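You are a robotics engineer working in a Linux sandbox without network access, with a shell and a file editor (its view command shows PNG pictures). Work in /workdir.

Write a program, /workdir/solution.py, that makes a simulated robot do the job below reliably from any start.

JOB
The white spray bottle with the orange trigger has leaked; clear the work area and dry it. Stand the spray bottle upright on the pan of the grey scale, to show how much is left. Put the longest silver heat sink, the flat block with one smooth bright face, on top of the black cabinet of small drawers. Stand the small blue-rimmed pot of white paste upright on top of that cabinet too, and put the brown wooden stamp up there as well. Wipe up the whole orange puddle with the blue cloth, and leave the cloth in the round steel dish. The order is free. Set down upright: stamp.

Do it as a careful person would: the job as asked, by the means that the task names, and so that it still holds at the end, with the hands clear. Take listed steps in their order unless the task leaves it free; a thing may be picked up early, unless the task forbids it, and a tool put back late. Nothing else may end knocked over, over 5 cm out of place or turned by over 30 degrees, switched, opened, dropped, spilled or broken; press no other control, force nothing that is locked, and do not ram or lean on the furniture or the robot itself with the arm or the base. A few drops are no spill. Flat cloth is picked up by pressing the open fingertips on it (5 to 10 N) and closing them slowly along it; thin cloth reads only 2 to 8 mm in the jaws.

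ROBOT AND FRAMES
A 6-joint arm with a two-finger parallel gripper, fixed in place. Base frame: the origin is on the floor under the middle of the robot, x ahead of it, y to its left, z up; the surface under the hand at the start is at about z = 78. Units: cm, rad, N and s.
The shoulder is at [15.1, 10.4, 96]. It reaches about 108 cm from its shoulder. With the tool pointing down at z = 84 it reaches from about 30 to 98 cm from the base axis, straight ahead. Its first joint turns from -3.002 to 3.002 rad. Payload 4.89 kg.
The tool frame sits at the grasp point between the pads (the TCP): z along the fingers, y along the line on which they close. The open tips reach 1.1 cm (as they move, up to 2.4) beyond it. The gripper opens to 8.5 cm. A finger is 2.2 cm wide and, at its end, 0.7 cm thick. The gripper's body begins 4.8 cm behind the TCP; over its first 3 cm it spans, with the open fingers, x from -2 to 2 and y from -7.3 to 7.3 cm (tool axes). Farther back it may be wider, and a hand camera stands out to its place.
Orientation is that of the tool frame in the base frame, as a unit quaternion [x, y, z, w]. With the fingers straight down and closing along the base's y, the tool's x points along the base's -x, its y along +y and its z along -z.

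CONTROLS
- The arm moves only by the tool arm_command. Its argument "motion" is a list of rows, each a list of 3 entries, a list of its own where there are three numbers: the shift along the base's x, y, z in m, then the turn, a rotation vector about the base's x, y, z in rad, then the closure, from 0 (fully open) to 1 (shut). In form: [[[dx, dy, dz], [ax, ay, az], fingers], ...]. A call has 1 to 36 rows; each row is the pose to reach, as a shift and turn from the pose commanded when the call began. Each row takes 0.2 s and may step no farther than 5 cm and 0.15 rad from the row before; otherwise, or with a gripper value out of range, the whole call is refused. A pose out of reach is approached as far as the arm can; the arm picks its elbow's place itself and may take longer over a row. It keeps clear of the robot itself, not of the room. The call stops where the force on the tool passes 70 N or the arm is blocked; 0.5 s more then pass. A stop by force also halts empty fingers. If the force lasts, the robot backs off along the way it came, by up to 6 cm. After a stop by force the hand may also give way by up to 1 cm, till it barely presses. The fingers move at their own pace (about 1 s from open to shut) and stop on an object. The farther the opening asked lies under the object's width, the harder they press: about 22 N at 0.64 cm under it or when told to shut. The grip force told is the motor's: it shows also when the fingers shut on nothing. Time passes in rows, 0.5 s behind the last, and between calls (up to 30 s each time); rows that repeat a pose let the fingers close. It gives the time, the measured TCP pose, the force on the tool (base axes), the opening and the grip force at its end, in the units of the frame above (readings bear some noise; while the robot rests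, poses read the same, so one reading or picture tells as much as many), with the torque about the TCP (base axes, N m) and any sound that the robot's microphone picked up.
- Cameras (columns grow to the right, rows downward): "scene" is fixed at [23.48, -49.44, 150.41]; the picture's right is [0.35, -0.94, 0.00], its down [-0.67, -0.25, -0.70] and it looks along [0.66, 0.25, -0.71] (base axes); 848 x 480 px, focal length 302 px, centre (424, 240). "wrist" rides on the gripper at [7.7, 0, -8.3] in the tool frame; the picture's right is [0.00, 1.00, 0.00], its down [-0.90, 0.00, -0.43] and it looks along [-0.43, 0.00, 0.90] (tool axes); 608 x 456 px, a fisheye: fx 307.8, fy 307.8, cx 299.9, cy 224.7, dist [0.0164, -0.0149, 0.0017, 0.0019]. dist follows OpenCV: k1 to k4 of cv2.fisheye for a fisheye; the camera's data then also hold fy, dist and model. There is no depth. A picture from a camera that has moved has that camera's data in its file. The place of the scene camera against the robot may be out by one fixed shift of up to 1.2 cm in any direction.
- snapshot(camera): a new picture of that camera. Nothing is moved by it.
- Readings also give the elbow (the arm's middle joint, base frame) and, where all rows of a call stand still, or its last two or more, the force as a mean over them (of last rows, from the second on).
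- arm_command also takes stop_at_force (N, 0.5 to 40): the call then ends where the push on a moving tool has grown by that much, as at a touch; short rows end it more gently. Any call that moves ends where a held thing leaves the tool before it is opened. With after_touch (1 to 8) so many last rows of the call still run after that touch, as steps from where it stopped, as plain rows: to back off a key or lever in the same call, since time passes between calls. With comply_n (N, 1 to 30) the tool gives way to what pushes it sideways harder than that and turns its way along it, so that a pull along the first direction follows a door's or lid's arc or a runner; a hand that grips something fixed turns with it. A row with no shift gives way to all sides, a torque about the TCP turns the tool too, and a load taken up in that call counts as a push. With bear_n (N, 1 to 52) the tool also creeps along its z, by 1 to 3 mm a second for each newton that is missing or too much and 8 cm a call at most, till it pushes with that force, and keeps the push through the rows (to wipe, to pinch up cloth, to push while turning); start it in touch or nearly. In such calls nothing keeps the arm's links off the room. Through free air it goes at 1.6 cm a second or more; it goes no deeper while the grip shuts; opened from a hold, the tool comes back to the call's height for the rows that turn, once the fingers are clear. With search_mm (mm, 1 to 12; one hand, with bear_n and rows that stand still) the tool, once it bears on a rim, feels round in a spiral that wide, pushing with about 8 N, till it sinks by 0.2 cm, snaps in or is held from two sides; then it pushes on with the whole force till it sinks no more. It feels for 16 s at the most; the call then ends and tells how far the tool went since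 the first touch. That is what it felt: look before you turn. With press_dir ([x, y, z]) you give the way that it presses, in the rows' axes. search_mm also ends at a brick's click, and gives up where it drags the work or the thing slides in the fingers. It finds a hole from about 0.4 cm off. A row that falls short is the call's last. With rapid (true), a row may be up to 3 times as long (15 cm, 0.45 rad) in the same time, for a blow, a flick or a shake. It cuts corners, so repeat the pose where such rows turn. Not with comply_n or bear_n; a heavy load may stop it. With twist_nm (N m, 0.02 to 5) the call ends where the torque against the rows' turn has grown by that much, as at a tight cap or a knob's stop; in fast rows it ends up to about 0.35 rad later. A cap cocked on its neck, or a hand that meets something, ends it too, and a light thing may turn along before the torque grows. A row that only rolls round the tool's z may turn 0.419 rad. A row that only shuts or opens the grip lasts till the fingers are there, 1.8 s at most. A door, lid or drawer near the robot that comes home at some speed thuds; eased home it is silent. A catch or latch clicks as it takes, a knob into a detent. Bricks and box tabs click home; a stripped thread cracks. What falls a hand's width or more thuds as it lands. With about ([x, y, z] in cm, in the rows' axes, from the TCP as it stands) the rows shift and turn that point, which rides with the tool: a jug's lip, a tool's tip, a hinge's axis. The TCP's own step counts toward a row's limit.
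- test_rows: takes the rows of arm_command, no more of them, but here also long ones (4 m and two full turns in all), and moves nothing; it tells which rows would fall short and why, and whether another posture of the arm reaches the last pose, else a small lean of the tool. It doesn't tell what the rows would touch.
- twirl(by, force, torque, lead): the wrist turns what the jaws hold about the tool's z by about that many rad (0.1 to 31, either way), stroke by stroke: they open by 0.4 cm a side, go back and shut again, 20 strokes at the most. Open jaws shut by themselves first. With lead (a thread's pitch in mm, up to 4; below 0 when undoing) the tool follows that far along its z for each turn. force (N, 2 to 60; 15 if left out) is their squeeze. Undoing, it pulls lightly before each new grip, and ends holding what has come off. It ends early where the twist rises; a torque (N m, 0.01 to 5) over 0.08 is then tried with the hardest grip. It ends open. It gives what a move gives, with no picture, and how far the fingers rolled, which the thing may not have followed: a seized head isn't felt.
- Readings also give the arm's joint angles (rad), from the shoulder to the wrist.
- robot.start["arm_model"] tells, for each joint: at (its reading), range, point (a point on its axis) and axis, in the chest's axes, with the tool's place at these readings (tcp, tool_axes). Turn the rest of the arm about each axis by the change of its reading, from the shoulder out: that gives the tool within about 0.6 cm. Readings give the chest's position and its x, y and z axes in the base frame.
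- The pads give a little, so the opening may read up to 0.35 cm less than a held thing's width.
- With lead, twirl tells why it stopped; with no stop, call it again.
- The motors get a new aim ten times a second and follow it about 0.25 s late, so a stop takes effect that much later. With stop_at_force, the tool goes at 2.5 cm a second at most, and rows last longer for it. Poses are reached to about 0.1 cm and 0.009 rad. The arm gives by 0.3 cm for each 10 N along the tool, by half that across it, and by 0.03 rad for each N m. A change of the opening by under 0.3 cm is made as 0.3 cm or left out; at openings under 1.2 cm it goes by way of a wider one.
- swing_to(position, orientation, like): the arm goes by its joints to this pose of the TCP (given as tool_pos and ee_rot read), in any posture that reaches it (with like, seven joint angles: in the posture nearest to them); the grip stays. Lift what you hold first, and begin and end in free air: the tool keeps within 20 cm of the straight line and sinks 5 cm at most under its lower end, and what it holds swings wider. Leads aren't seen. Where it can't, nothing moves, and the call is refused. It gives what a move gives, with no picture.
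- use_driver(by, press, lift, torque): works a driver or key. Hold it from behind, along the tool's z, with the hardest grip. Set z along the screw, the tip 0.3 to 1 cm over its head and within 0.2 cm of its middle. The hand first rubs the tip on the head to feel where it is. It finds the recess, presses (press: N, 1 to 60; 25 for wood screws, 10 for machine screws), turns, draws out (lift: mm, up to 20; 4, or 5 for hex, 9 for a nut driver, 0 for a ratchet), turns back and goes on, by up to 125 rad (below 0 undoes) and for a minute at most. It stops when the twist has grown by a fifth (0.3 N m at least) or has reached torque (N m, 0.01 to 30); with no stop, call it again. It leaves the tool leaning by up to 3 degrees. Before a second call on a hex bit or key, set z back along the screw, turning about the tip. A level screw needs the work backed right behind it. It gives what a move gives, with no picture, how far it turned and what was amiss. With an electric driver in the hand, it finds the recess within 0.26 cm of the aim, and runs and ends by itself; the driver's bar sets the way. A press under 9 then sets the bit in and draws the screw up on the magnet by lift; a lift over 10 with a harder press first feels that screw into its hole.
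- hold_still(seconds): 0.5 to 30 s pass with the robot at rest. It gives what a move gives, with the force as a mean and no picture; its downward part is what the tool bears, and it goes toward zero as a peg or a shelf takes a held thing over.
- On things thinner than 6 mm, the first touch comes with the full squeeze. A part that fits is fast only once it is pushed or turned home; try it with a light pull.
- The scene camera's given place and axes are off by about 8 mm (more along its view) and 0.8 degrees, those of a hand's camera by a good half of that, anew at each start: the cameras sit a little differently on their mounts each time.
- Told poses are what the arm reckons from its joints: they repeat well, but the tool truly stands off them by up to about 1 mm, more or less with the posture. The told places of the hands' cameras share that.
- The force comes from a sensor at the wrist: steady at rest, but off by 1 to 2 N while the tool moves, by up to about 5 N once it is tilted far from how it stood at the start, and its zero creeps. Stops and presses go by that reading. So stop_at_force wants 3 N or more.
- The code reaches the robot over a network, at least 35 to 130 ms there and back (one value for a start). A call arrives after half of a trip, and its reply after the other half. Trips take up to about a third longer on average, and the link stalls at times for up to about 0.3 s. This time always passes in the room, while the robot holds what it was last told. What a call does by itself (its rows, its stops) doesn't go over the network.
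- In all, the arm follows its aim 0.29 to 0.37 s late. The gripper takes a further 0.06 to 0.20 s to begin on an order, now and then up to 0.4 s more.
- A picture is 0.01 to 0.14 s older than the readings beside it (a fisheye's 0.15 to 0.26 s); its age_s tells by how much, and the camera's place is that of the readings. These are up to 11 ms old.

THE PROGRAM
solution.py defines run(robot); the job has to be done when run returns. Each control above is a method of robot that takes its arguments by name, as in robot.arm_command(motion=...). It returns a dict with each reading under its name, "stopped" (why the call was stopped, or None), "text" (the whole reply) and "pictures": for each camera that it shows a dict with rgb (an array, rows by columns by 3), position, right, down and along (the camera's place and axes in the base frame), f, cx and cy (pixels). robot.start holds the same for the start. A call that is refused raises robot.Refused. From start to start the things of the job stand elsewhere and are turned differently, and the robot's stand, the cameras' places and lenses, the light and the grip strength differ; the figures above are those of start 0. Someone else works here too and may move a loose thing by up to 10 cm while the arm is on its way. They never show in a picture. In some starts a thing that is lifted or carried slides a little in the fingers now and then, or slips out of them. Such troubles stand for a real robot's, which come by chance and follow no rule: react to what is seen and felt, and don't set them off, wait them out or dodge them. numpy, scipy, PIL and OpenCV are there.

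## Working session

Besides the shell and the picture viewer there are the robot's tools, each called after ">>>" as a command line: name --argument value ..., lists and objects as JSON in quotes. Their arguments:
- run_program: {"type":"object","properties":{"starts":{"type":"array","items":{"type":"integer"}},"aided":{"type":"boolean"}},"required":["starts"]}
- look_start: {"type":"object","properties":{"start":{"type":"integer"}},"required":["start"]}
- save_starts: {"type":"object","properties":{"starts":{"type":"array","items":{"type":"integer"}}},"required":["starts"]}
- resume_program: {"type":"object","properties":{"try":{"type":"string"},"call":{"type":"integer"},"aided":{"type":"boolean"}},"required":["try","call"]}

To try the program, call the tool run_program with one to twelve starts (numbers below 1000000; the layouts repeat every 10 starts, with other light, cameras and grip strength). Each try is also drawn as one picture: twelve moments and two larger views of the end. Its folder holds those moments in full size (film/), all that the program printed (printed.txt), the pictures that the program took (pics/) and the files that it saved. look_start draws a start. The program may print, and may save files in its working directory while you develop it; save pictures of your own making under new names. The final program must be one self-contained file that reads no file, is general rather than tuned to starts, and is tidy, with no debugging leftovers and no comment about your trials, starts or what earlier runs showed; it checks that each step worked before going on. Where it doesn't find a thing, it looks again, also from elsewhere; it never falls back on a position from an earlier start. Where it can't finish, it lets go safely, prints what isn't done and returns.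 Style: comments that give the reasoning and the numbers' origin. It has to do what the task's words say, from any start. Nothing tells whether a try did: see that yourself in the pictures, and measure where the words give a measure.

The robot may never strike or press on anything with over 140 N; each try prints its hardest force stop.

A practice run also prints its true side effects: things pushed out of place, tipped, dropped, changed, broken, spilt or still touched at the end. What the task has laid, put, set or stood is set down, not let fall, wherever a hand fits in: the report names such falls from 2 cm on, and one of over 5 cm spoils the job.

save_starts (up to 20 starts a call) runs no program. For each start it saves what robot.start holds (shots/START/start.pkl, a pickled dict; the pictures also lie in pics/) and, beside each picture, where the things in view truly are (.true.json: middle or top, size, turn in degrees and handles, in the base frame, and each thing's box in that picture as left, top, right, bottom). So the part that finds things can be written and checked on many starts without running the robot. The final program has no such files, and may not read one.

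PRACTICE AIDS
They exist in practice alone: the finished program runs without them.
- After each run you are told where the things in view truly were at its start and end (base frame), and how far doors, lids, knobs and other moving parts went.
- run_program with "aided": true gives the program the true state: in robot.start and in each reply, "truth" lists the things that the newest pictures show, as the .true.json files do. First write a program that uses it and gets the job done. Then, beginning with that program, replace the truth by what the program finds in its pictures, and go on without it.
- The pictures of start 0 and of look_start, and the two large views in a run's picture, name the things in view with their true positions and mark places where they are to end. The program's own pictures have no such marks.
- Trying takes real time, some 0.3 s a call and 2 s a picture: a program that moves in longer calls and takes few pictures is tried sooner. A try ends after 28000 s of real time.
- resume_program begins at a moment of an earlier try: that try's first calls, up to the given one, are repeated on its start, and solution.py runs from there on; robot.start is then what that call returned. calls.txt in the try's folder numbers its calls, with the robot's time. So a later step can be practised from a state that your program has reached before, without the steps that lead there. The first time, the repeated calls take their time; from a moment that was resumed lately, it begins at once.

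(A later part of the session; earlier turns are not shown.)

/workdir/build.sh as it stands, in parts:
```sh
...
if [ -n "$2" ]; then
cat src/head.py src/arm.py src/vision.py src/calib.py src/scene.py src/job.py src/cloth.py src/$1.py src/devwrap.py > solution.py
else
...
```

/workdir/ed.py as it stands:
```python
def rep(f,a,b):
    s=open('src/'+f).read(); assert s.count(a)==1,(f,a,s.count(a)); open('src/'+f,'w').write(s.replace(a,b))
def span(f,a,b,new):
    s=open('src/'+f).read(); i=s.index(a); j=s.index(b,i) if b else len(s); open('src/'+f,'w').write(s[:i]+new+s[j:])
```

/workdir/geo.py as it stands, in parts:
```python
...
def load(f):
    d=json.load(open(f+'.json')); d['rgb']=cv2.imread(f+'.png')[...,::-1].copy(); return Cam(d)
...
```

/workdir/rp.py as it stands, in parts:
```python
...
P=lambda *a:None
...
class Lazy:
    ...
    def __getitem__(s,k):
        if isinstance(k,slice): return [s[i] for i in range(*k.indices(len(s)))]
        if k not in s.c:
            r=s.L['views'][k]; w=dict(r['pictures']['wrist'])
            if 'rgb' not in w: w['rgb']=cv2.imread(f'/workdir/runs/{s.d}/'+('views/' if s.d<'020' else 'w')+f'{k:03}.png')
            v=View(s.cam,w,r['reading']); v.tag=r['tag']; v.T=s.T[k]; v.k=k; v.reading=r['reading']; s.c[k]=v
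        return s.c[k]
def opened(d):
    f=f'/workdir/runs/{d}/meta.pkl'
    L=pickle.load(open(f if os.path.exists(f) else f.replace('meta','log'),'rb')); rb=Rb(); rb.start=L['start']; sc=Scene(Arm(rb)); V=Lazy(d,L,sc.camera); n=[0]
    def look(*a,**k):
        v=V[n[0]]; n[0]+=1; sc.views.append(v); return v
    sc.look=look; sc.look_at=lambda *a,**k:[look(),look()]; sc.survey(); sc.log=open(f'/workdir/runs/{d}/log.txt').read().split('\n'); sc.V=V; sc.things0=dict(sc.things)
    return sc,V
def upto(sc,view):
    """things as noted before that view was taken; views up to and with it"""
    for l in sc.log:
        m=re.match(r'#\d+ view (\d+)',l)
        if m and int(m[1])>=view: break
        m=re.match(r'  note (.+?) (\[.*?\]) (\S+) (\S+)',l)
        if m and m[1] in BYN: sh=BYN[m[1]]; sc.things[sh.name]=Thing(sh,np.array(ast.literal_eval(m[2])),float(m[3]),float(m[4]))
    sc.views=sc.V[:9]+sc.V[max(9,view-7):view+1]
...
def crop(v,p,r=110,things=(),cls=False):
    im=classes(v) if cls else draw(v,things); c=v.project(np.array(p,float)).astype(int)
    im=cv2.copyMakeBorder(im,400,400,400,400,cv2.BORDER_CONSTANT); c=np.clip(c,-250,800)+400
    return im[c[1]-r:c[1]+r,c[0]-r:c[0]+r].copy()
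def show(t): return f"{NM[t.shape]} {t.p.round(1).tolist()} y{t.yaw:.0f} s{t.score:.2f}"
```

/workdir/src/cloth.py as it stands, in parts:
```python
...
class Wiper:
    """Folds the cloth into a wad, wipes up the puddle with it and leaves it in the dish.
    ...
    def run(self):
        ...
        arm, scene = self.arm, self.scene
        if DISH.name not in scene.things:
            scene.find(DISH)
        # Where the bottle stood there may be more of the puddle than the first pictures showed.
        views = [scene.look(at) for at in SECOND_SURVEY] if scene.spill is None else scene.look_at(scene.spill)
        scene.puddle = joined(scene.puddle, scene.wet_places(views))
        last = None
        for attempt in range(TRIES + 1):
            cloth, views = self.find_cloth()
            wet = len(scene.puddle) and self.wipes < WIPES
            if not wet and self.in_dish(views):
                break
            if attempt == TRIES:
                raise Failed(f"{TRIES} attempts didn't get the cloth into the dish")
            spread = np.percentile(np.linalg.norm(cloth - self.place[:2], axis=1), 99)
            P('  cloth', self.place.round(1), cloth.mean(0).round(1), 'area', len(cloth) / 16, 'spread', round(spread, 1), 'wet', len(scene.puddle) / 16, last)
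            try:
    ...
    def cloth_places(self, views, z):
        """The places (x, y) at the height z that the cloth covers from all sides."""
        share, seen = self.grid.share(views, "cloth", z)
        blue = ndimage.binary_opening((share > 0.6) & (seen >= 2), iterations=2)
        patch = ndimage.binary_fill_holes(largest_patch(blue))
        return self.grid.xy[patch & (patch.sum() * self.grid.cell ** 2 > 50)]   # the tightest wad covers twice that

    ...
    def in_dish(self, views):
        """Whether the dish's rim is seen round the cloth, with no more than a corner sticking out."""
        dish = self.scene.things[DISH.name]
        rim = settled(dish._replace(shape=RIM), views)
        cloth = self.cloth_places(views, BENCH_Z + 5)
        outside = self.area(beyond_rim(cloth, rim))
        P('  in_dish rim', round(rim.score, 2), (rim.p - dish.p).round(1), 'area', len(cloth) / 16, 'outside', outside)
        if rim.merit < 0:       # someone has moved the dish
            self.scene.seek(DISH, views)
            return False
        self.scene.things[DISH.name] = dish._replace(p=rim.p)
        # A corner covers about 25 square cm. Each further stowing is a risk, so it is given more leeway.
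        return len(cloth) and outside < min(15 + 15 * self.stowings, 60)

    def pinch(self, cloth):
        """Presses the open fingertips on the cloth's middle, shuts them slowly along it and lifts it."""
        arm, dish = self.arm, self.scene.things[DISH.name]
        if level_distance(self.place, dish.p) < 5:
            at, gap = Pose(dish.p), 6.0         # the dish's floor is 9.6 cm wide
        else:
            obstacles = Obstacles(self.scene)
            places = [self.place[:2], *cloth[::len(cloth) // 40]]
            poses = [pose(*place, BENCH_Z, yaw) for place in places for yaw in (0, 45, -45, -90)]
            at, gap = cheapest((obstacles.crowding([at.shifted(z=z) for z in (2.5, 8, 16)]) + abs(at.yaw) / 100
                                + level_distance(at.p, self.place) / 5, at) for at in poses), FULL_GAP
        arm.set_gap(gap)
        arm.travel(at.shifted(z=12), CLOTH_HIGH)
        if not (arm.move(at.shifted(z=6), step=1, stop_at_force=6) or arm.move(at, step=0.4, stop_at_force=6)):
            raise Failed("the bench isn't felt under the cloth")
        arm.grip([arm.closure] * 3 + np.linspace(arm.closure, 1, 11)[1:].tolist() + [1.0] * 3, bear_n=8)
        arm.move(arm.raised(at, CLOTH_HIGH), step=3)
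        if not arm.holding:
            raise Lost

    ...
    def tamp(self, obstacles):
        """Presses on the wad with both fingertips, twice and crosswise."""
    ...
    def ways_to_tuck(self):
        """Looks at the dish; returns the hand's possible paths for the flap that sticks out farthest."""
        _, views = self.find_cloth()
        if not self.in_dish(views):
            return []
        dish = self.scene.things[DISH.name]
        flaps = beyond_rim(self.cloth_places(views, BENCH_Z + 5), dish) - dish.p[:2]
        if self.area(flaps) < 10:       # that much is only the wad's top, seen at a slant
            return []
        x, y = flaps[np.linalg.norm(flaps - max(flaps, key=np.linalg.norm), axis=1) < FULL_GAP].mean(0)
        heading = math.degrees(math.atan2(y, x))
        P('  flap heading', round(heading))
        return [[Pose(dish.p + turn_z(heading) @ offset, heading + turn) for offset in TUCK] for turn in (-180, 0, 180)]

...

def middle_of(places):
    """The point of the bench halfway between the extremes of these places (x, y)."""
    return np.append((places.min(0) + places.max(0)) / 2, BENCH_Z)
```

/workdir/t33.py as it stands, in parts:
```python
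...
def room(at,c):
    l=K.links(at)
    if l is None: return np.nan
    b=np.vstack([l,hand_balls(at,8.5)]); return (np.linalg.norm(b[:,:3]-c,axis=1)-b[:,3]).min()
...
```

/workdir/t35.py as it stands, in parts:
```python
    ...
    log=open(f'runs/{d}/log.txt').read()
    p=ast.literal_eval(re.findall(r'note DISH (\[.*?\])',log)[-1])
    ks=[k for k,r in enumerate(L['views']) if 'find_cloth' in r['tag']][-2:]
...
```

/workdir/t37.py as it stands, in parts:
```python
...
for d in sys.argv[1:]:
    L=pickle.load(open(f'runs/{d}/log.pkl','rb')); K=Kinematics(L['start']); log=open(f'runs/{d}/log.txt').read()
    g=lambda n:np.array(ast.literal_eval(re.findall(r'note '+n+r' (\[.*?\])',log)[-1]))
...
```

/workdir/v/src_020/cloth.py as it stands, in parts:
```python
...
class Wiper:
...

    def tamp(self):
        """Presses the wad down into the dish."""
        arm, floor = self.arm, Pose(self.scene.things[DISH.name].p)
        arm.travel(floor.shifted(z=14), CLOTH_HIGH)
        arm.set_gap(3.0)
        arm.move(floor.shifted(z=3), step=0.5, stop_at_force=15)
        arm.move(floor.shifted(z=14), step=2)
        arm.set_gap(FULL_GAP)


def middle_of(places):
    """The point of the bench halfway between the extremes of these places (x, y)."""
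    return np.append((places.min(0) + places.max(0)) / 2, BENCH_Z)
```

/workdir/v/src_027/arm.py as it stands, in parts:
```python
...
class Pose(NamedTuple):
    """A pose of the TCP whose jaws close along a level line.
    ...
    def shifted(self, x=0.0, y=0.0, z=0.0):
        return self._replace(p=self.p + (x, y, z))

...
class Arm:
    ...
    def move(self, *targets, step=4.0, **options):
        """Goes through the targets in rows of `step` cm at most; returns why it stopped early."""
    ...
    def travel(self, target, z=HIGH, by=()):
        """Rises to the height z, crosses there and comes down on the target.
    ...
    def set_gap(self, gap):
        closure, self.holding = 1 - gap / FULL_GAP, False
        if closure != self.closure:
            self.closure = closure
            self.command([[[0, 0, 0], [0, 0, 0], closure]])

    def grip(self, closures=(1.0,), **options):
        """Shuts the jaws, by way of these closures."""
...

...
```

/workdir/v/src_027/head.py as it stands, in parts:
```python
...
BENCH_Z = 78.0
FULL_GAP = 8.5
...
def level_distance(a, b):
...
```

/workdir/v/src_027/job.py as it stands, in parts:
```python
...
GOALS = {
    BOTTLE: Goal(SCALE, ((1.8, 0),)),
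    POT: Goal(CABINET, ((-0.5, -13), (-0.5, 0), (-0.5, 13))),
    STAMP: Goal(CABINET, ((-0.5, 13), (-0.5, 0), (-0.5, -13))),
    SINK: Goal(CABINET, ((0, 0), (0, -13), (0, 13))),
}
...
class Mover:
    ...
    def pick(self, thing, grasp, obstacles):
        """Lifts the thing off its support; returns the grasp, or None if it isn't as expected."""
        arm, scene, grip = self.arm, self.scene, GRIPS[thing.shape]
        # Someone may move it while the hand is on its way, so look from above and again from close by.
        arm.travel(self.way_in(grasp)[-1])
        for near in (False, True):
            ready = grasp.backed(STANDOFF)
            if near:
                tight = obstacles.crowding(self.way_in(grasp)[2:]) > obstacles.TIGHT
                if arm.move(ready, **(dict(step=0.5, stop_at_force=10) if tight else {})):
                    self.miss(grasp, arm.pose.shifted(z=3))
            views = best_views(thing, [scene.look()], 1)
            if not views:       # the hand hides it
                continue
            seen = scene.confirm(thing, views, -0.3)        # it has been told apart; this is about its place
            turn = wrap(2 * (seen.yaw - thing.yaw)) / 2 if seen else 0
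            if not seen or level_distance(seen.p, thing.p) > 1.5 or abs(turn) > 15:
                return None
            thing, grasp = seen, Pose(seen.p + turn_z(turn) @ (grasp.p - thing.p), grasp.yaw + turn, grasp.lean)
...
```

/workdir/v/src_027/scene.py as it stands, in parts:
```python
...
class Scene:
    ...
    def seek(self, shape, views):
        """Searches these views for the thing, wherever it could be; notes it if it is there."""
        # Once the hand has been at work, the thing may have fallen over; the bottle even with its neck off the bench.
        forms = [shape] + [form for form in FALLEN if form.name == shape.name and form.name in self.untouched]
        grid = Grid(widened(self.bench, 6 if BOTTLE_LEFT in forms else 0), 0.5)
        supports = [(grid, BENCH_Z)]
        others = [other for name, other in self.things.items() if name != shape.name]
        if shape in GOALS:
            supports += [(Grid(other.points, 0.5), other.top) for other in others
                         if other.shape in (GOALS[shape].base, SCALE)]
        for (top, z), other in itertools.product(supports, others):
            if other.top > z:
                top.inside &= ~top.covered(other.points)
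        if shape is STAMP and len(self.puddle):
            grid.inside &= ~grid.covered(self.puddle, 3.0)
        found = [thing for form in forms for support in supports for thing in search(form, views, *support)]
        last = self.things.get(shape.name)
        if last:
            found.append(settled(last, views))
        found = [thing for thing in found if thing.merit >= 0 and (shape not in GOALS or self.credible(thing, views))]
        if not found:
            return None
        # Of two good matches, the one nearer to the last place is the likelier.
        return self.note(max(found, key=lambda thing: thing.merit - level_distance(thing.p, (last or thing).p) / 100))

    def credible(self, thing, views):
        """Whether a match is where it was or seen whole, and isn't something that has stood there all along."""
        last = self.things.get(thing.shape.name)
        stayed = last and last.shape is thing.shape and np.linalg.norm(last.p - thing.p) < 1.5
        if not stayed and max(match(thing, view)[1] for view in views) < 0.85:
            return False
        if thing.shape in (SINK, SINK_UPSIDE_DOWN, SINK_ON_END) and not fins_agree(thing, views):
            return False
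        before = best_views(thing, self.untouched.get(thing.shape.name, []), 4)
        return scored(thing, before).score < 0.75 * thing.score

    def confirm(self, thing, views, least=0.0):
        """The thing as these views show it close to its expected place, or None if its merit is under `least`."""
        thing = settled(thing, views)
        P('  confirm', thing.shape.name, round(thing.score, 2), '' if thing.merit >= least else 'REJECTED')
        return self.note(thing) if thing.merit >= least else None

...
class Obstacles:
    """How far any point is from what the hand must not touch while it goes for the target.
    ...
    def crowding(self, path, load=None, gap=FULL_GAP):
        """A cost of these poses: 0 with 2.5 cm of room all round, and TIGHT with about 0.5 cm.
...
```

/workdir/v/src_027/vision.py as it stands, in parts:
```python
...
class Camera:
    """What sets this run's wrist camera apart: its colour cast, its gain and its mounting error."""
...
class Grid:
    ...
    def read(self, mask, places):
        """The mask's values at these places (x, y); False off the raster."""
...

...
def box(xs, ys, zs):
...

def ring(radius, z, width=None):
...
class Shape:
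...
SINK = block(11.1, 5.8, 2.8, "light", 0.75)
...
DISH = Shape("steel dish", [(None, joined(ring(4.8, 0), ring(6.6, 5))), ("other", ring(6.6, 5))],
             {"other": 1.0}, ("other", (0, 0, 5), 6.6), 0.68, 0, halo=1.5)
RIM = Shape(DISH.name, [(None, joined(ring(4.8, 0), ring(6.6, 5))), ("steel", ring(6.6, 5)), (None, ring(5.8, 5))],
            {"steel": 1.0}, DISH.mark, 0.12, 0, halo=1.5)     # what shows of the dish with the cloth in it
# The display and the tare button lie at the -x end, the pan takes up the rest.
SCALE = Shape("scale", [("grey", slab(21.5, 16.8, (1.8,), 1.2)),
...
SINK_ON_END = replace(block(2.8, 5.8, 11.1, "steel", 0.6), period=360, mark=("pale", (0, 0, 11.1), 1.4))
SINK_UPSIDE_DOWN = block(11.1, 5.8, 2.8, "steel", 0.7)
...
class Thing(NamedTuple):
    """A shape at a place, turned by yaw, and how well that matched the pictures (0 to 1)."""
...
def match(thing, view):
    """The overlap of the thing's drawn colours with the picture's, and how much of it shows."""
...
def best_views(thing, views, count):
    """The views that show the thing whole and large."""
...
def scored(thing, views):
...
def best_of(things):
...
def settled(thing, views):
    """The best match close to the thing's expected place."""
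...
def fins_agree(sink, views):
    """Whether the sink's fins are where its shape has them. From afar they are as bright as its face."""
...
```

View /workdir/runs/027_start139/film.png

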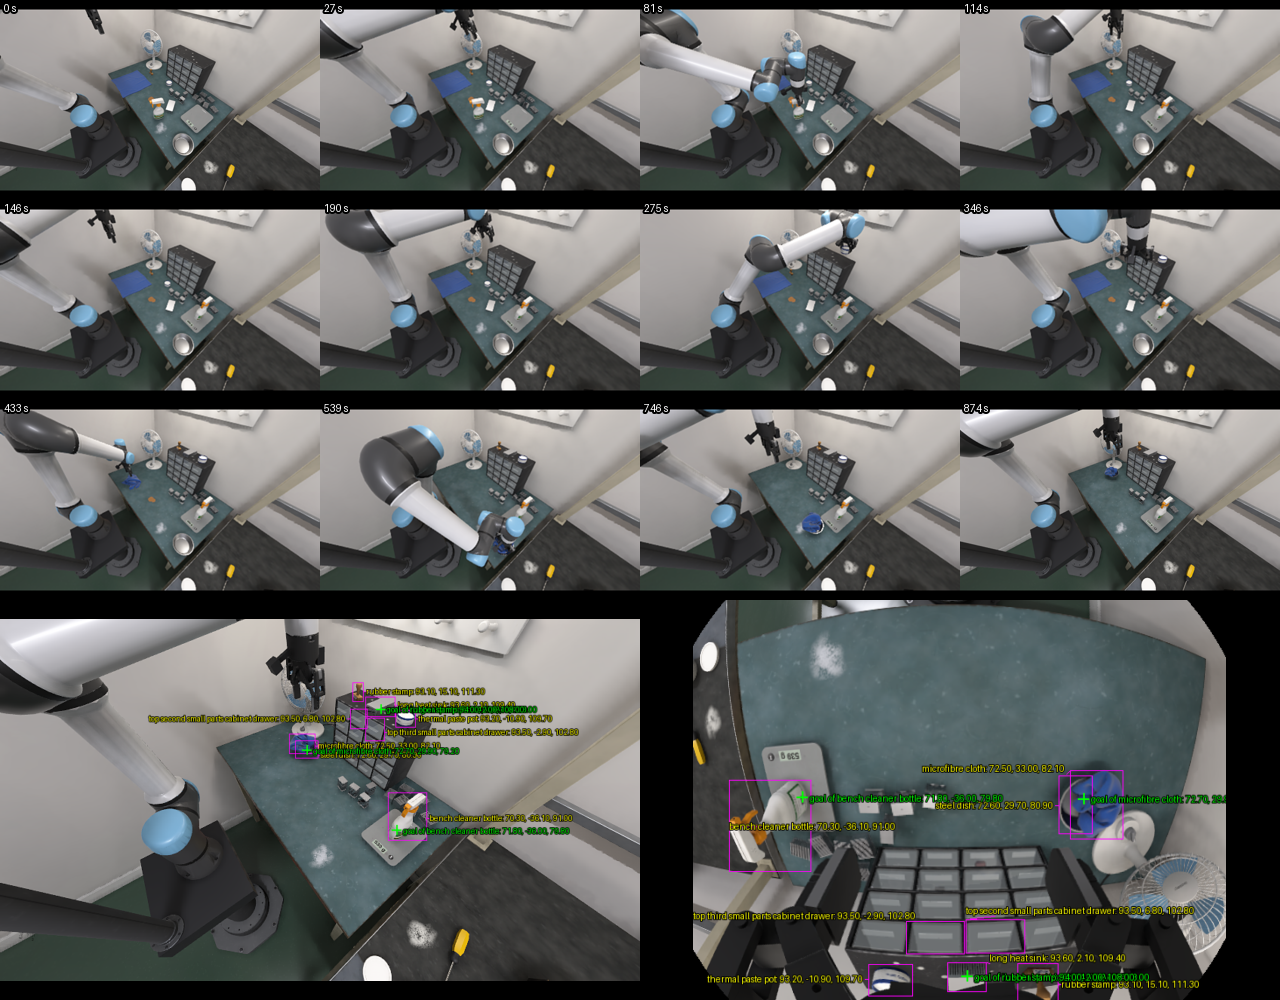

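```bash
cd /workdir && for d in runs/027_start*; do echo "== ${d: -3}" $(grep "in_dish\|flap heading" $d/log.txt | sed 's/  in_dish rim//; s/\[.*\]//; s/area/a/; s/outside/o/; s/\.[0-9]* o/ o/; s/flap heading/TUCK/' | tr '\n' '|'); done
cat > t36.py <<'E'
from rp import *
rows=[]
for d in sys.argv[1:]:
    L=pickle.load(open(f'runs/{d}/log.pkl','rb')); cam=Camera(L['start']['pictures']['wrist']); V=Lazy(d,L,cam)
    log=open(f'runs/{d}/log.txt').read()
    tags=[r['tag'] for r in L['views']]; first=min([k for k,t in enumerate(tags) if t.startswith('stow')])
    p=ast.literal_eval(re.findall(r'note DISH (\[.*?\])',log[log.index(f'view {first} '):])[0])
    ks=[k for k,t in enumerate(tags) if k>first and 'find_cloth' in t][::2][:4]
    im=[cv2.resize(crop(V[k],np.add(p,(0,0,4)),80),(180,180),interpolation=cv2.INTER_AREA) for k in ks]
    im=np.hstack(im+[im[0]*0]*(4-len(im))); cv2.putText(im,d[-3:],(4,16),0,0.6,(0,255,255),2); rows.append(im)
if len(rows)%2: rows.append(rows[0]*0)
cv2.imwrite('v/a.png',np.vstack([np.hstack(rows[i:i+2]) for i in range(0,len(rows),2)]))
E
python3 t36.py $(cd runs; ls -d 027_start*)
```

```text
== 132 0.48 a 116 o 15.0| 0.5 a 129 o 13.5| TUCK 71| 0.48 a 138 o 19.125| TUCK 61| 0.41 a 118 o 0.375|
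== 133 0.37 a 130 o 12.6875| 0.37 a 133 o 14.1875| TUCK 70| 0.43 a 122 o 9.375| 0.43 a 121 o 8.875|
== 134 0.37 a 119 o 11.4375| 0.37 a 129 o 10.3125| TUCK -7| 0.29 a 126 o 0.0625| 0.31 a 125 o 0.0|
== 135 0.49 a 101 o 0.125| 0.52 a 109 o 0.0| 0.52 a 109 o 0.0| 0.51 a 109 o 0.0|
== 136 0.3 a 130 o 1.375| 0.31 a 121 o 0.0| 0.32 a 121 o 0.0|
== 137 0.24 a 130 o 5.3125| 0.31 a 134 o 10.6875| TUCK -10| 0.34 a 110 o 0.0| 0.33 a 110 o 0.0|
== 138 0.26 a 124 o 0.625| 0.27 a 120 o 0.0625| 0.27 a 123 o 0.0625|
== 139 0.3 a 159 o 22.25| 0.28 a 157 o 22.125| TUCK 65| 0.03 a 204 o 57.125| 0.03 a 204 o 45.5| 0.42 a 162 o 162.375|
== 140 0.32 a 110 o 0.625| 0.33 a 112 o 0.0| 0.33 a 114 o 0.0|
== 141 0.33 a 153 o 23.875| 0.38 a 142 o 20.875| TUCK 42| 0.34 a 101 o 0.5| 0.35 a 102 o 0.625|
```

View /workdir/v/a.png

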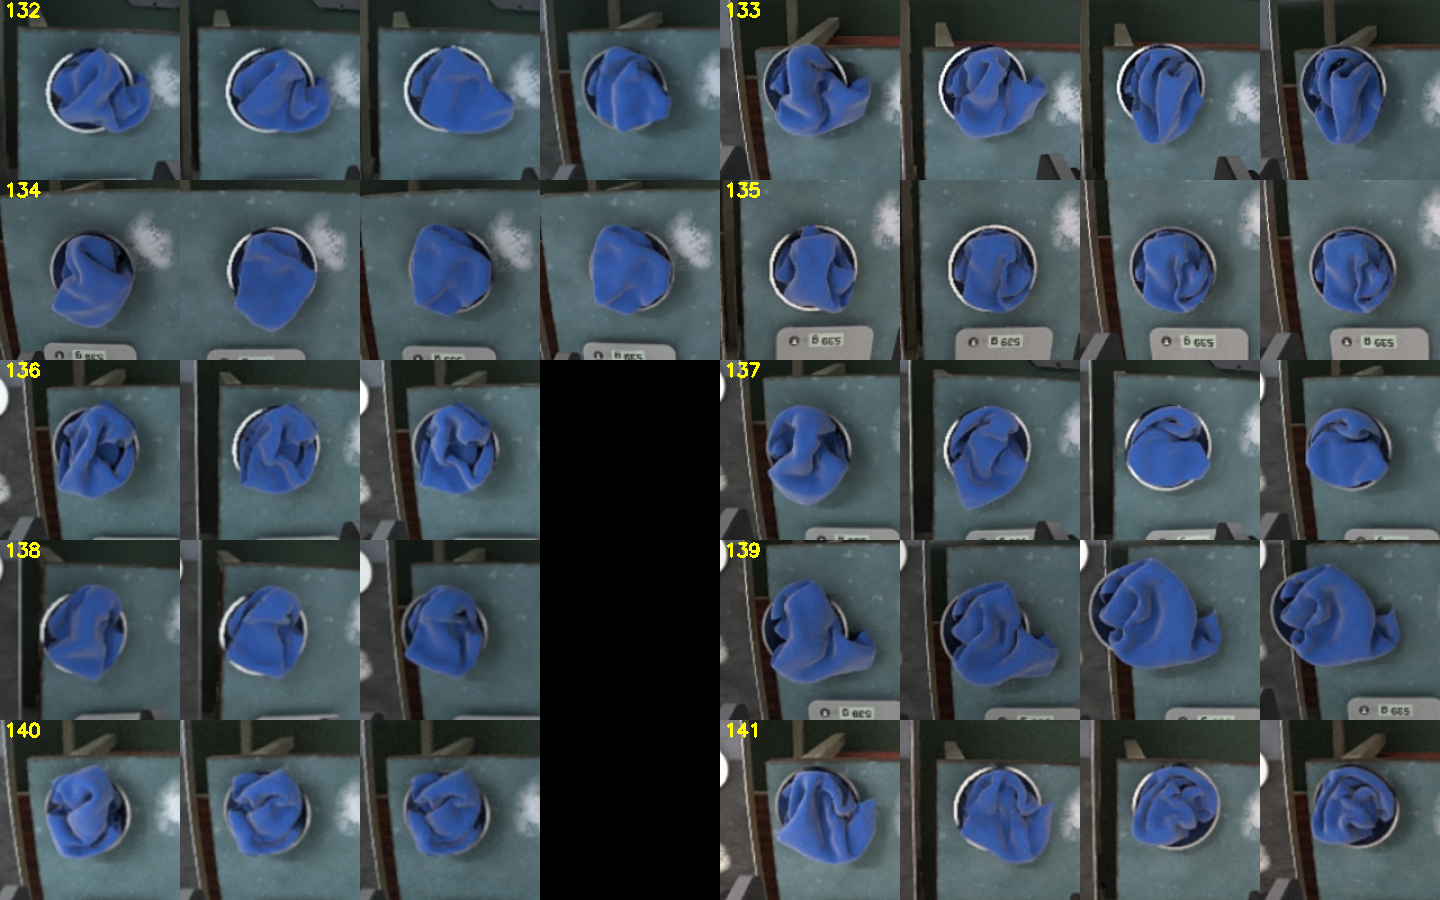

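```bash
cd /workdir && sed -n '95,235p' runs/027_start135/log.txt | grep -v "look_over\|set_gap\|view" | cut -c1-150; grep -n "STAMP" runs/027_start135/log.txt | tail -8; sed -n '/#39[0-9] /,/#43[0-9] /p' runs/027_start135/log.txt | grep "pick\|deliver" | cut -c1-120
```

```text
  note STAMP [73.5, 29.4, 78.0] -5 0.87
#94 159s pick<deliver [70.3, 28.8, 91.9] Fz -0.1 gap 8.51   
  confirm stamp 0.84 
  note STAMP [73.6, 29.6, 78.0] -2 0.84
#98 166s pick<deliver [73.6, 29.6, 83.5] Fz -0.4 gap 5.44   
#99 168s grip<pick<deliver [73.6, 29.6, 83.5] Fz 0.4 gap 2.4   
#100 170s pick<deliver [71.7, 29.1, 88.6] Fz -1.2 gap 2.4   
#101 173s travel<deliver [80.4, 12.0, 120.5] Fz -0.3 gap 0.0 STOP stopped in row 14: the held thing left the tool; the commanded pose is now the measu
  note STAMP [91.5, 27.2, 78.0] -88 0.86
#130 217s travel<look_at<find [76.9, 13.8, 123.0] Fz 0.0 gap 8.51   
#133 220s travel<look_at<find [74.2, 26.1, 123.0] Fz -0.1 gap 8.51   
  note STAMP [91.5, 27.3, 78.0] -88 0.91
#136 test every row is in reach
#137 224s travel<pick<deliver [87.0, 24.2, 123.0] Fz -0.2 gap 8.51   
  confirm stamp 0.92 
  note STAMP [91.6, 27.4, 78.0] -88 0.92
#140 234s pick<deliver [88.1, 24.9, 105.3] Fz 2.2 gap 8.51   
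#141 235s pick<deliver [88.0, 24.9, 104.6] Fz 1.6 gap 8.56 STOP stopped in row 4: the force on the tool changed by as much as was asked; the commanded
#142 236s miss<pick<deliver [88.0, 25.2, 107.4] Fz -3.8 gap 8.51   
  note STAMP [91.6, 27.2, 78.0] -90 0.87
#170 279s travel<look_at<find [77.1, 13.8, 123.0] Fz -0.4 gap 8.51   
#173 282s travel<look_at<find [74.4, 26.1, 123.1] Fz 0.0 gap 8.51   
  note STAMP [91.6, 27.3, 78.0] -88 0.9
#176 test every row is in reach
#177 286s travel<pick<deliver [87.1, 24.2, 123.0] Fz -0.4 gap 8.51   
  confirm stamp 0.93 
  note STAMP [91.6, 27.3, 78.0] -88 0.93
#180 295s pick<deliver [88.1, 24.9, 105.3] Fz 1.5 gap 8.56   
#181 297s pick<deliver [88.1, 24.9, 104.7] Fz 1.0 gap 8.56 STOP stopped in row 4: the force on the tool changed by as much as was asked; the commanded
#182 298s miss<pick<deliver [88.0, 25.2, 107.6] Fz -2.8 gap 8.51   
  note STAMP [91.5, 27.2, 78.0] -91 0.87
#210 340s travel<look_at<find [77.0, 13.8, 123.0] Fz 0.3 gap 8.51   
#213 343s travel<look_at<find [74.2, 26.0, 123.0] Fz -0.2 gap 8.51   
  note STAMP [91.4, 27.2, 78.0] 94 0.89
#216 test every row is in reach
#217 347s travel<pick<deliver [86.9, 23.9, 123.0] Fz -0.5 gap 8.51   
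  confirm stamp 0.92 
  note STAMP [91.6, 27.4, 78.0] -87 0.92
#220 356s pick<deliver [88.0, 24.8, 105.3] Fz 1.8 gap 8.56   
#221 362s pick<deliver [88.5, 25.4, 95.1] Fz -1.7 gap 8.51 STOP stopped in row 23: the force on the tool changed by as much as was asked; the commande
#222 363s miss<pick<deliver [88.5, 25.4, 98.1] Fz -1.9 gap 8.51   
  note STAMP [91.5, 27.2, 78.0] -91 0.87
#250 408s travel<look_at<find [77.0, 13.8, 123.0] Fz 0.1 gap 8.51   
#253 411s travel<look_at<find [74.3, 26.1, 123.0] Fz -0.2 gap 8.51   
  note STAMP [91.6, 27.3, 78.0] -86 0.9
  FAILED Not done: the stamp onto the cabinet (4 attempts didn't get it there)
#256 414s let_go_safely [74.1, 26.0, 126.3] Fz -0.5 gap 8.51   ['out of reach, approached as far as the arm can: row 3 (row 3: joint 3 at its end (1 i
#257 415s let_go_safely [74.0, 25.9, 126.4] Fz -0.4 gap 8.51   ['out of reach, approached as far as the arm can: row 1 (row 1: joint 3 at its end (1 i
#258 418s travel<look_at<find [50.9, -9.4, 123.1] Fz 0.0 gap 8.51   
#261 421s travel<look_at<find [51.0, -29.4, 122.9] Fz -0.3 gap 8.51   
  note SINK [59.9, -19.4, 78.0] 85 0.99
#264 test every row is in reach
#265 429s travel<pick<deliver [59.6, -23.2, 123.1] Fz 0.2 gap 8.51   
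198:  note STAMP [91.6, 27.4, 78.0] -87 0.92
220:  note STAMP [91.5, 27.2, 78.0] -91 0.87
225:  note STAMP [91.6, 27.3, 78.0] -86 0.9
356:  note STAMP [91.6, 27.3, 78.0] -86 0.9
361:  note STAMP [91.5, 27.2, 78.0] -88 0.92
366:  note STAMP [91.6, 27.4, 78.0] -85 0.92
378:  note STAMP [93.1, 9.7, 108.0] -124 0.96
407:  note STAMP [93.1, 9.7, 108.0] 57 0.97
#400 696s travel<pick<deliver [87.1, 24.2, 123.1] Fz -1.1 gap 8.51   
#402 view 106 pick<deliver
#403 706s pick<deliver [87.9, 24.8, 105.3] Fz 0.9 gap 8.56   
#404 712s pick<deliver [88.7, 25.5, 91.8] Fz -0.4 gap 8.51   
#406 view 107 pick<deliver
#407 714s set_gap<pick<deliver [88.7, 25.5, 91.8] Fz -0.2 gap 5.44   
#408 719s pick<deliver [91.6, 27.4, 83.4] Fz -0.4 gap 5.44   
#409 720s grip<pick<deliver [91.6, 27.4, 83.5] Fz -0.4 gap 2.37   
#410 722s pick<deliver [90.0, 26.3, 88.6] Fz -1.1 gap 2.37   
#411 726s travel<deliver [93.1, 9.7, 120.6] Fz -1.1 gap 2.37   
#412 729s set_down<deliver [93.1, 9.8, 116.0] Fz -0.8 gap 2.37   
#413 734s set_down<deliver [93.1, 9.8, 113.5] Fz -0.1 gap 2.37 STOP stopped in row 26: the force on the tool changed by 
#414 736s set_gap<set_down<deliver [93.1, 9.8, 113.5] Fz -0.6 gap 8.51   
#415 739s set_down<deliver [89.7, 9.7, 121.7] Fz -1.1 gap 8.51   
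#417 view 108 deliver
```

View /workdir/runs/027_start135/film.png

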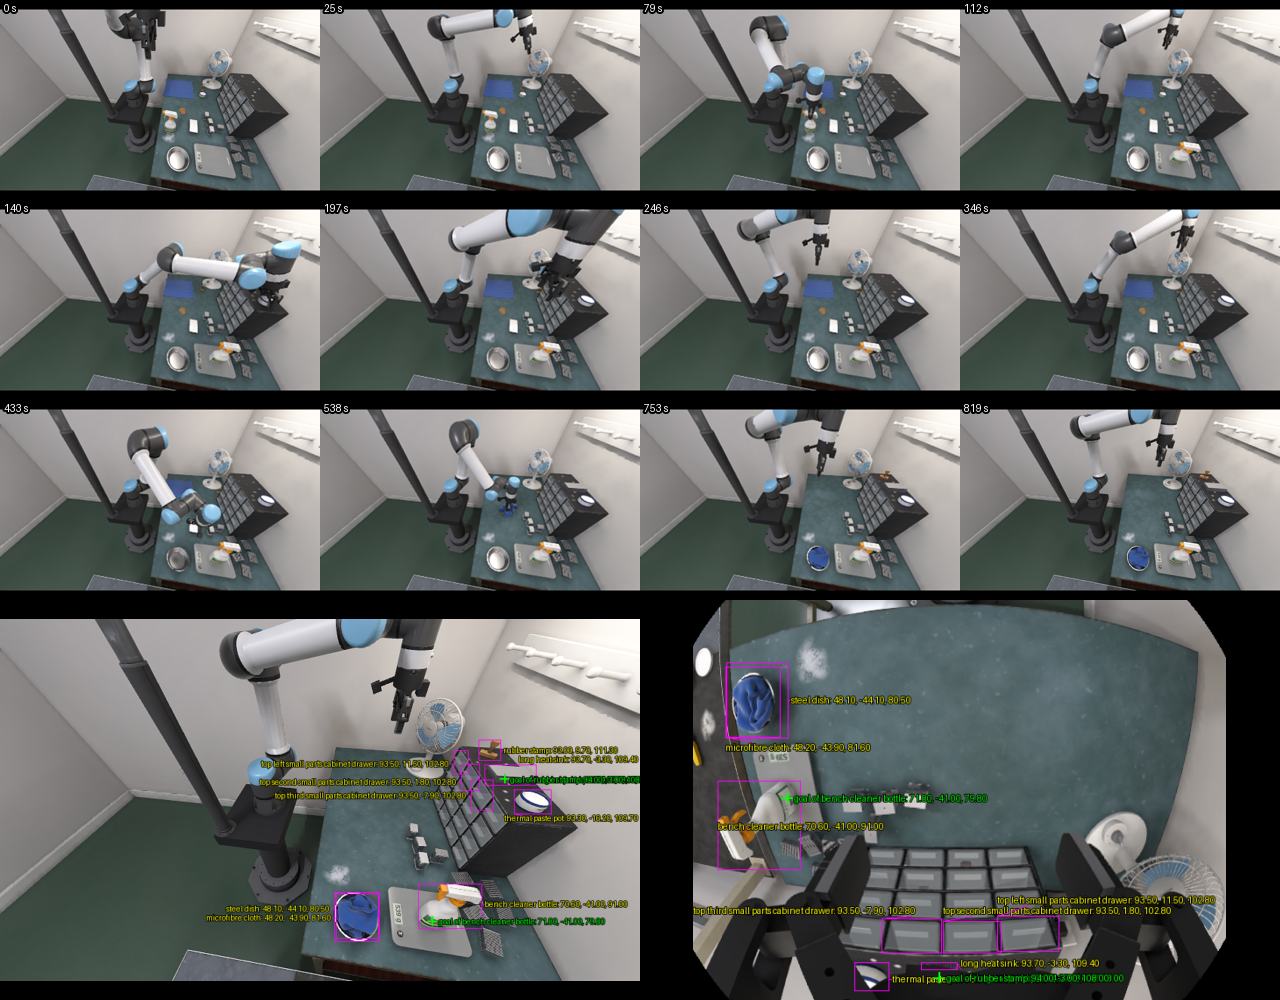

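```bash
cd /workdir && cp v/src_025a/cloth.py src/cloth.py && python3 - <<'E'
from ed import *
span('cloth.py','    def tamp(self):','def middle_of','''    def tamp(self):
        """Presses the wad down into the dish with both fingertips, twice and crosswise, where the hand has room."""
        arm, dish = self.arm, self.scene.things[DISH.name]
        obstacles, gap = Obstacles(self.scene, dish), 4.5
        arm.set_gap(gap)
        for yaw in (-90, 0):
            low, over = (Pose(dish.p, yaw).shifted(z=z) for z in (3, 16))
            if obstacles.crowding([low, over], gap=gap) < obstacles.TIGHT:
                arm.travel(over, over.p[2])
                arm.move(low, step=0.5, stop_at_force=15)
                arm.move(over, step=2)
        arm.set_gap(FULL_GAP)


''')
rep('job.py','''> obstacles.TIGHT
''','''> obstacles.TIGHT
                arm.set_gap(grip.opening if tight else FULL_GAP)        # wide open, the jaws hide the least
''')
E
cat > t38.py <<'E'
from rp import *
for d in sys.argv[1:]:
    sc,V=opened(d); tags=[r['tag'] for r in V.L['views']]; first=min([k for k,t in enumerate(tags) if t.startswith('stow')])
    upto(sc,first+1); dish=sc.things[DISH.name]; out=[]
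    for k in [k for k,t in enumerate(tags) if k>first and t.startswith('look_at<find_cloth')][::2]:
        views=V[k:k+2]; r=dish._replace(shape=RIM); a=settled(r,views); t=time.time()
        b=settled(best_of(scored(r._replace(p=r.p+s),views) for s in box(range(-6,7),range(-6,7),(0,))),views)
        out.append(f'{a.score:.2f}({a.p[0]-dish.p[0]:.1f},{a.p[1]-dish.p[1]:.1f})'+(f'->{b.score:.2f}({b.p[0]-dish.p[0]:.1f},{b.p[1]-dish.p[1]:.1f})' if level_distance(a.p,b.p)>0.4 else ''))
    print(d[-3:],' '.join(out),round(time.time()-t,2))
E
python3 t38.py $(cd runs; ls -d 027_start* 024_start*)
```

```text
122 0.49(-0.1,-0.7) 0.52(-0.2,-0.7) 0.12
123 0.42(-0.3,-0.5) 0.41(-0.2,-0.5) 0.12
124 0.44(-0.4,-0.5) 0.46(-0.4,-0.5) 0.17
125 0.40(-0.5,-0.5) 0.39(-0.5,-0.5) 0.11
126 0.37(-0.2,-0.5) 0.36(-0.2,-0.5)->0.28(-4.6,-7.8) 0.13
127 0.40(-0.1,-0.5) 0.42(-0.1,-0.5) 0.14
128 0.36(-0.4,-0.1) 0.37(-0.3,-0.1) 0.12
129 0.36(-0.2,-0.4)->0.34(-3.1,-12.6) 0.35(-0.2,-0.5)->0.35(3.9,-12.5) 0.16
130 0.43(-0.5,-0.5) 0.48(-0.5,-0.5) 0.11
131 0.40(-0.3,-0.8) 0.43(-0.4,-0.7) 0.11
132 0.48(-0.2,-0.5) 0.50(-0.3,-0.5) 0.48(-0.5,-0.8) 0.42(-0.4,-1.3) 0.09
133 0.36(-0.8,-0.8) 0.37(-0.8,-0.8) 0.43(-0.8,-1.0) 0.43(-0.8,-1.0) 0.1
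134 0.37(-0.4,-0.3) 0.37(-0.5,-0.3) 0.29(-0.5,0.0)->0.23(-0.7,5.2) 0.31(-0.4,0.1) 0.1
135 0.49(0.0,-0.1) 0.52(-0.1,-0.1) 0.52(-0.2,-0.1) 0.50(-0.1,-0.2) 0.09
136 0.30(-0.5,0.0)->0.30(-5.2,-9.2) 0.31(-0.6,0.1)->0.30(-4.8,-8.6) 0.32(-0.6,0.1) 0.14
137 0.24(-0.5,-0.6)->0.27(-6.1,-8.4) 0.31(-0.4,-0.4)->0.27(-5.1,-7.2) 0.34(0.1,-0.4) 0.33(0.1,-0.3) 0.1
138 0.27(-0.5,-0.4)->0.30(-6.1,-7.9) 0.27(-0.4,-0.5)->0.34(-6.8,-11.0) 0.27(-0.1,-0.5)->0.35(-7.7,-10.4) 0.15
139 0.31(-0.6,-0.5)->0.34(-4.2,-12.2) 0.28(-0.5,-0.6)->0.33(0.1,-12.9) 0.03(0.0,0.2)->0.29(-4.8,-11.9) 0.03(0.6,0.0)->0.29(-4.2,-11.9) 0.18(2.9,0.5)->0.28(3.9,-8.1) 0.14(1.4,0.5)->0.28(3.5,-8.5) 0.14
140 0.33(-0.1,-0.3) 0.33(0.0,-0.4)->0.25(-2.9,7.1) 0.34(0.0,-0.5)->0.24(-2.9,7.1) 0.11
141 0.33(-0.4,0.7)->0.31(-3.5,-9.5) 0.38(-0.5,0.6) 0.34(-0.3,0.7)->0.27(-2.7,-8.0) 0.36(-0.5,0.7) 0.11
```

```bash
cd /workdir && python3 - <<'E'
from ed import *
span('vision.py','RIM = Shape(','# The display and','''FULL_DISH = Shape(DISH.name, [DISH.parts[0], ("steel", ring(6.6, 5)), ("cloth", ring(5.8, 5))],
                  {"steel": 0.5, "cloth": 0.5}, DISH.mark, 0.25, 0, halo=1.5)
''')
s=open('t38.py').read().replace('RIM','FULL_DISH'); open('t38.py','w').write(s)
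E
python3 t38.py $(cd runs; ls -d 027_start* 024_start* 023_start11* 020_start*) 2>&1 | tail -42
```

```text
Traceback (most recent call last):
  File "/workdir/t38.py", line 3, in <module>
    sc,V=opened(d); tags=[r['tag'] for r in V.L['views']]; first=min([k for k,t in enumerate(tags) if t.startswith('stow')])
         ~~~~~~^^^
  File "/workdir/rp.py", line 21, in opened
    L=pickle.load(open(f if os.path.exists(f) else f.replace('meta','log'),'rb')); rb=Rb(); rb.start=L['start']; sc=Scene(Arm(rb)); V=Lazy(d,L,sc.camera); n=[0]
                  ~~~~^^^^^^^^^^^^^^^^^^^^^^^^^^^^^^^^^^^^^^^^^^^^^^^^^^^^^^^^^^
FileNotFoundError: [Errno 2] No such file or directory: '/workdir/runs/020_start100/log.pkl'
```

```bash
cd /workdir && ls runs/*/log.pkl runs/*/meta.pkl 2>/dev/null | sed 's/runs.//; s/_start.*//' | sort | uniq -c | tr '\n' ' '; python3 t38.py $(cd runs; ls -d 027_start* 024_start* 023_start11*) 2>&1 | tail -42
```

```text
      1 002       1 003       9 008       1 009      10 010       6 013       8 014       2 015       1 016      12 018       6 019      10 021      12 023      10 024       1 025       1 026      10 027 110 0.51(-0.5,-0.1) 0.51(-0.3,-0.1) 0.12
111 0.52(-0.5,-0.6) 0.57(-0.5,-0.5) 0.15
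112 0.57(-0.5,-0.4) 0.57(-0.5,-0.5) 0.17
113 0.53(-0.2,-0.5) 0.56(-0.3,-0.5) 0.14
114 0.47(-0.2,-0.4) 0.54(-0.3,-0.4) 0.16
115 0.58(-0.5,0.5) 0.62(-0.4,0.5) 0.15
116 0.48(-0.2,-0.5) 0.53(-0.3,-0.3) 0.11
117 0.52(-0.4,-0.6) 0.50(-0.4,-0.5) 0.12
118 0.56(-0.3,0.1) 0.60(-0.2,0.1) 0.14
119 0.56(-0.1,-0.6) 0.56(0.0,-0.7) 0.14
122 0.59(-0.1,-0.7) 0.62(-0.2,-0.7) 0.28
123 0.57(-0.3,-0.4) 0.58(-0.2,-0.5) 0.12
124 0.57(-0.4,-0.4) 0.60(-0.4,-0.5) 0.13
125 0.56(-0.5,-0.5) 0.57(-0.5,-0.5) 0.15
126 0.53(-0.2,-0.5) 0.54(-0.2,-0.5) 0.13
127 0.57(-0.1,-0.5) 0.60(-0.1,-0.5) 0.12
128 0.57(-0.4,-0.1) 0.58(-0.3,-0.1) 0.13
129 0.56(-0.1,-0.4) 0.57(-0.2,-0.5) 0.11
130 0.57(-0.5,-0.5) 0.61(-0.5,-0.5) 0.12
131 0.56(-0.2,-0.7) 0.60(-0.3,-0.7) 0.11
132 0.62(-0.2,-0.5) 0.65(-0.3,-0.5) 0.65(-0.5,-0.8) 0.62(-0.4,-1.3) 0.11
133 0.52(-0.8,-0.6) 0.52(-0.6,-0.8) 0.60(-0.7,-1.0) 0.60(-0.8,-1.0) 0.14
134 0.55(-0.4,-0.2) 0.56(-0.4,-0.3) 0.52(-0.5,-0.1) 0.53(-0.5,-0.1) 0.1
135 0.66(0.0,-0.1) 0.69(-0.1,-0.1) 0.69(-0.1,-0.1) 0.69(-0.1,-0.1) 0.16
136 0.50(-0.5,0.1) 0.52(-0.7,0.2) 0.53(-0.6,0.1) 0.15
137 0.44(-0.5,-0.6) 0.51(-0.2,-0.5) 0.57(0.1,-0.4) 0.56(0.1,-0.3) 0.13
138 0.48(-0.5,-0.4) 0.50(-0.4,-0.4) 0.50(-0.4,-0.4) 0.13
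139 0.48(-0.6,-0.5) 0.47(-0.5,-0.6) 0.15(-0.7,1.1)->0.40(-3.0,-6.8) 0.15(-0.7,0.9)->0.40(-3.1,-6.2) 0.07(2.9,0.5)->0.33(7.7,11.8) 0.07(1.4,0.5)->0.33(7.9,11.7) 0.18
140 0.53(-0.1,-0.3) 0.55(0.0,-0.4) 0.56(0.0,-0.5) 0.1
141 0.51(-0.4,0.7) 0.55(-0.4,0.6) 0.55(-0.5,0.7) 0.56(-0.5,0.7) 0.15
```

```bash
cd /workdir && python3 - <<'E'
from ed import *
span('cloth.py','''        rim = settled(dish._replace(shape=RIM), views)''','    def pinch(self','''        # Someone may have moved the dish with the cloth in it; it takes a better match to believe that.
        for place, least in ((dish.p, 0.0), (self.place, 0.2)):
            full = settled(Thing(FULL_DISH, place), views)
            if full.merit >= least:
                break
        else:
            return False
        self.scene.things[DISH.name] = dish._replace(p=full.p)
        cloth = self.cloth_places(views, BENCH_Z + 5)
        outside = (np.linalg.norm(cloth - full.p[:2], axis=1) > 7.5).sum() * self.grid.cell ** 2
        P('  in_dish rim', round(full.score, 2), (full.p - dish.p).round(1), 'area', len(cloth) / 16, 'outside', outside)
        # A corner covers about 25 square cm. Each further stowing is a risk, so it is given more leeway.
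        return len(cloth) > 0 and outside < min(15 + 15 * self.stowings, 60)

''')
rep('scene.py','''        found = [thing for thing in found if thing.merit >= 0 and (shape not in GOALS or self.credible(thing, views))]
''','''        found = [thing for thing in found if thing.merit >= 0 and not self.is_bystander(thing)
                 and (shape not in GOALS or self.credible(thing, views))]
''')
span('scene.py','    def credible(self','    def confirm(self','''    def is_bystander(self, thing):
        """Whether the match is something else that has stood there all along, like the fan's round foot."""
        before = best_views(thing, self.untouched.get(thing.shape.name, []), 4)
        return scored(thing, before).score >= 0.75 * thing.score

    def credible(self, thing, views):
        """Whether a match is where it was or seen whole; for the heat sink, also whether it is the right way up."""
        last = self.things.get(thing.shape.name)
        stayed = last and last.shape is thing.shape and np.linalg.norm(last.p - thing.p) < 1.5
        if not stayed and max(match(thing, view)[1] for view in views) < 0.85:
            return False
        return thing.shape not in (SINK, SINK_UPSIDE_DOWN, SINK_ON_END) or fins_agree(thing, views)

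''')
E
cat > t39.py <<'E'
from rp import *
import rp,dev
for d in sys.argv[1:]:
    sc,V=opened(d); tags=[r['tag'] for r in V.L['views']]; dev.P=lambda *a:None; w=Wiper(sc); w.stowings=1; out=[]; d0=sc.things[DISH.name]
    for k in [k for k,t in enumerate(tags) if t.startswith('look_at<find_cloth')][::2]:
        views=V[k:k+2]; c=w.cloth_places(views,80)
        if not len(c): continue
        w.place=middle_of(c); r=[]
        for shift in ((0,0,0),(6,7,0)):
            sc.things[DISH.name]=d0._replace(p=d0.p+shift); r.append(int(w.in_dish(views)))
        out.append(''.join(map(str,r)))
    for k in [k for k,t in enumerate(tags) if t.startswith('stow')]:
        sc.things[DISH.name]=d0._replace(p=d0.p+(6,7,0)); f=sc.seek(DISH,[V[k]]); out.append(f and show(f))
    print(d[-3:],out)
E
python3 t39.py $(cd runs; ls -d 027_start* 024_start12[2-5] 021_start*) 2>&1 | tail -42
```

```text
t40 []
t41 []
t42 []
t43 []
t44 []
t45 []
t46 []
t47 []
t48 []
t49 []
122 ['00', '00', '10', '10', 'DISH [31.6, -38.5, 78.0] y0 s0.93']
123 ['00', '00', '11', '11', 'DISH [42.6, -46.4, 78.0] y0 s0.88']
124 ['00', '00', '10', '10', 'DISH [45.2, -33.3, 78.0] y0 s0.91']
125 ['00', '00', '11', '10', 'DISH [47.9, -44.0, 78.0] y0 s0.93']
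132 ['00', '00', '10', '10', '10', '11', 'DISH [31.5, -38.5, 78.0] y0 s0.96']
133 ['00', '00', '10', '10', '11', '11', 'DISH [38.3, -45.3, 78.0] y0 s0.87']
134 ['00', '00', '10', '10', '11', '11', 'DISH [45.1, -33.6, 78.0] y0 s0.93']
135 ['00', '00', '11', '11', '11', '11', 'DISH [48.0, -44.0, 78.0] y0 s0.93']
136 ['00', '00', '11', '11', '11', 'DISH [42.2, -41.9, 78.0] y0 s0.88']
137 ['00', '00', '11', '11', '11', '11', 'DISH [33.8, -41.7, 78.0] y0 s0.88']
138 ['00', '00', '11', '11', '11', 'DISH [38.0, -38.7, 78.0] y0 s0.86']
139 ['00', '00', '10', '10', '00', '00', '00', '00', 'DISH [45.8, -42.9, 78.0] y0 s0.87', 'DISH [49.1, -32.1, 78.0] y0 s0.74']
140 ['00', '00', '11', '11', '11', 'DISH [41.0, -34.0, 78.0] y0 s0.92']
141 ['00', '00', '10', '10', '11', '11', 'DISH [39.6, -41.5, 78.0] y0 s0.83']
```

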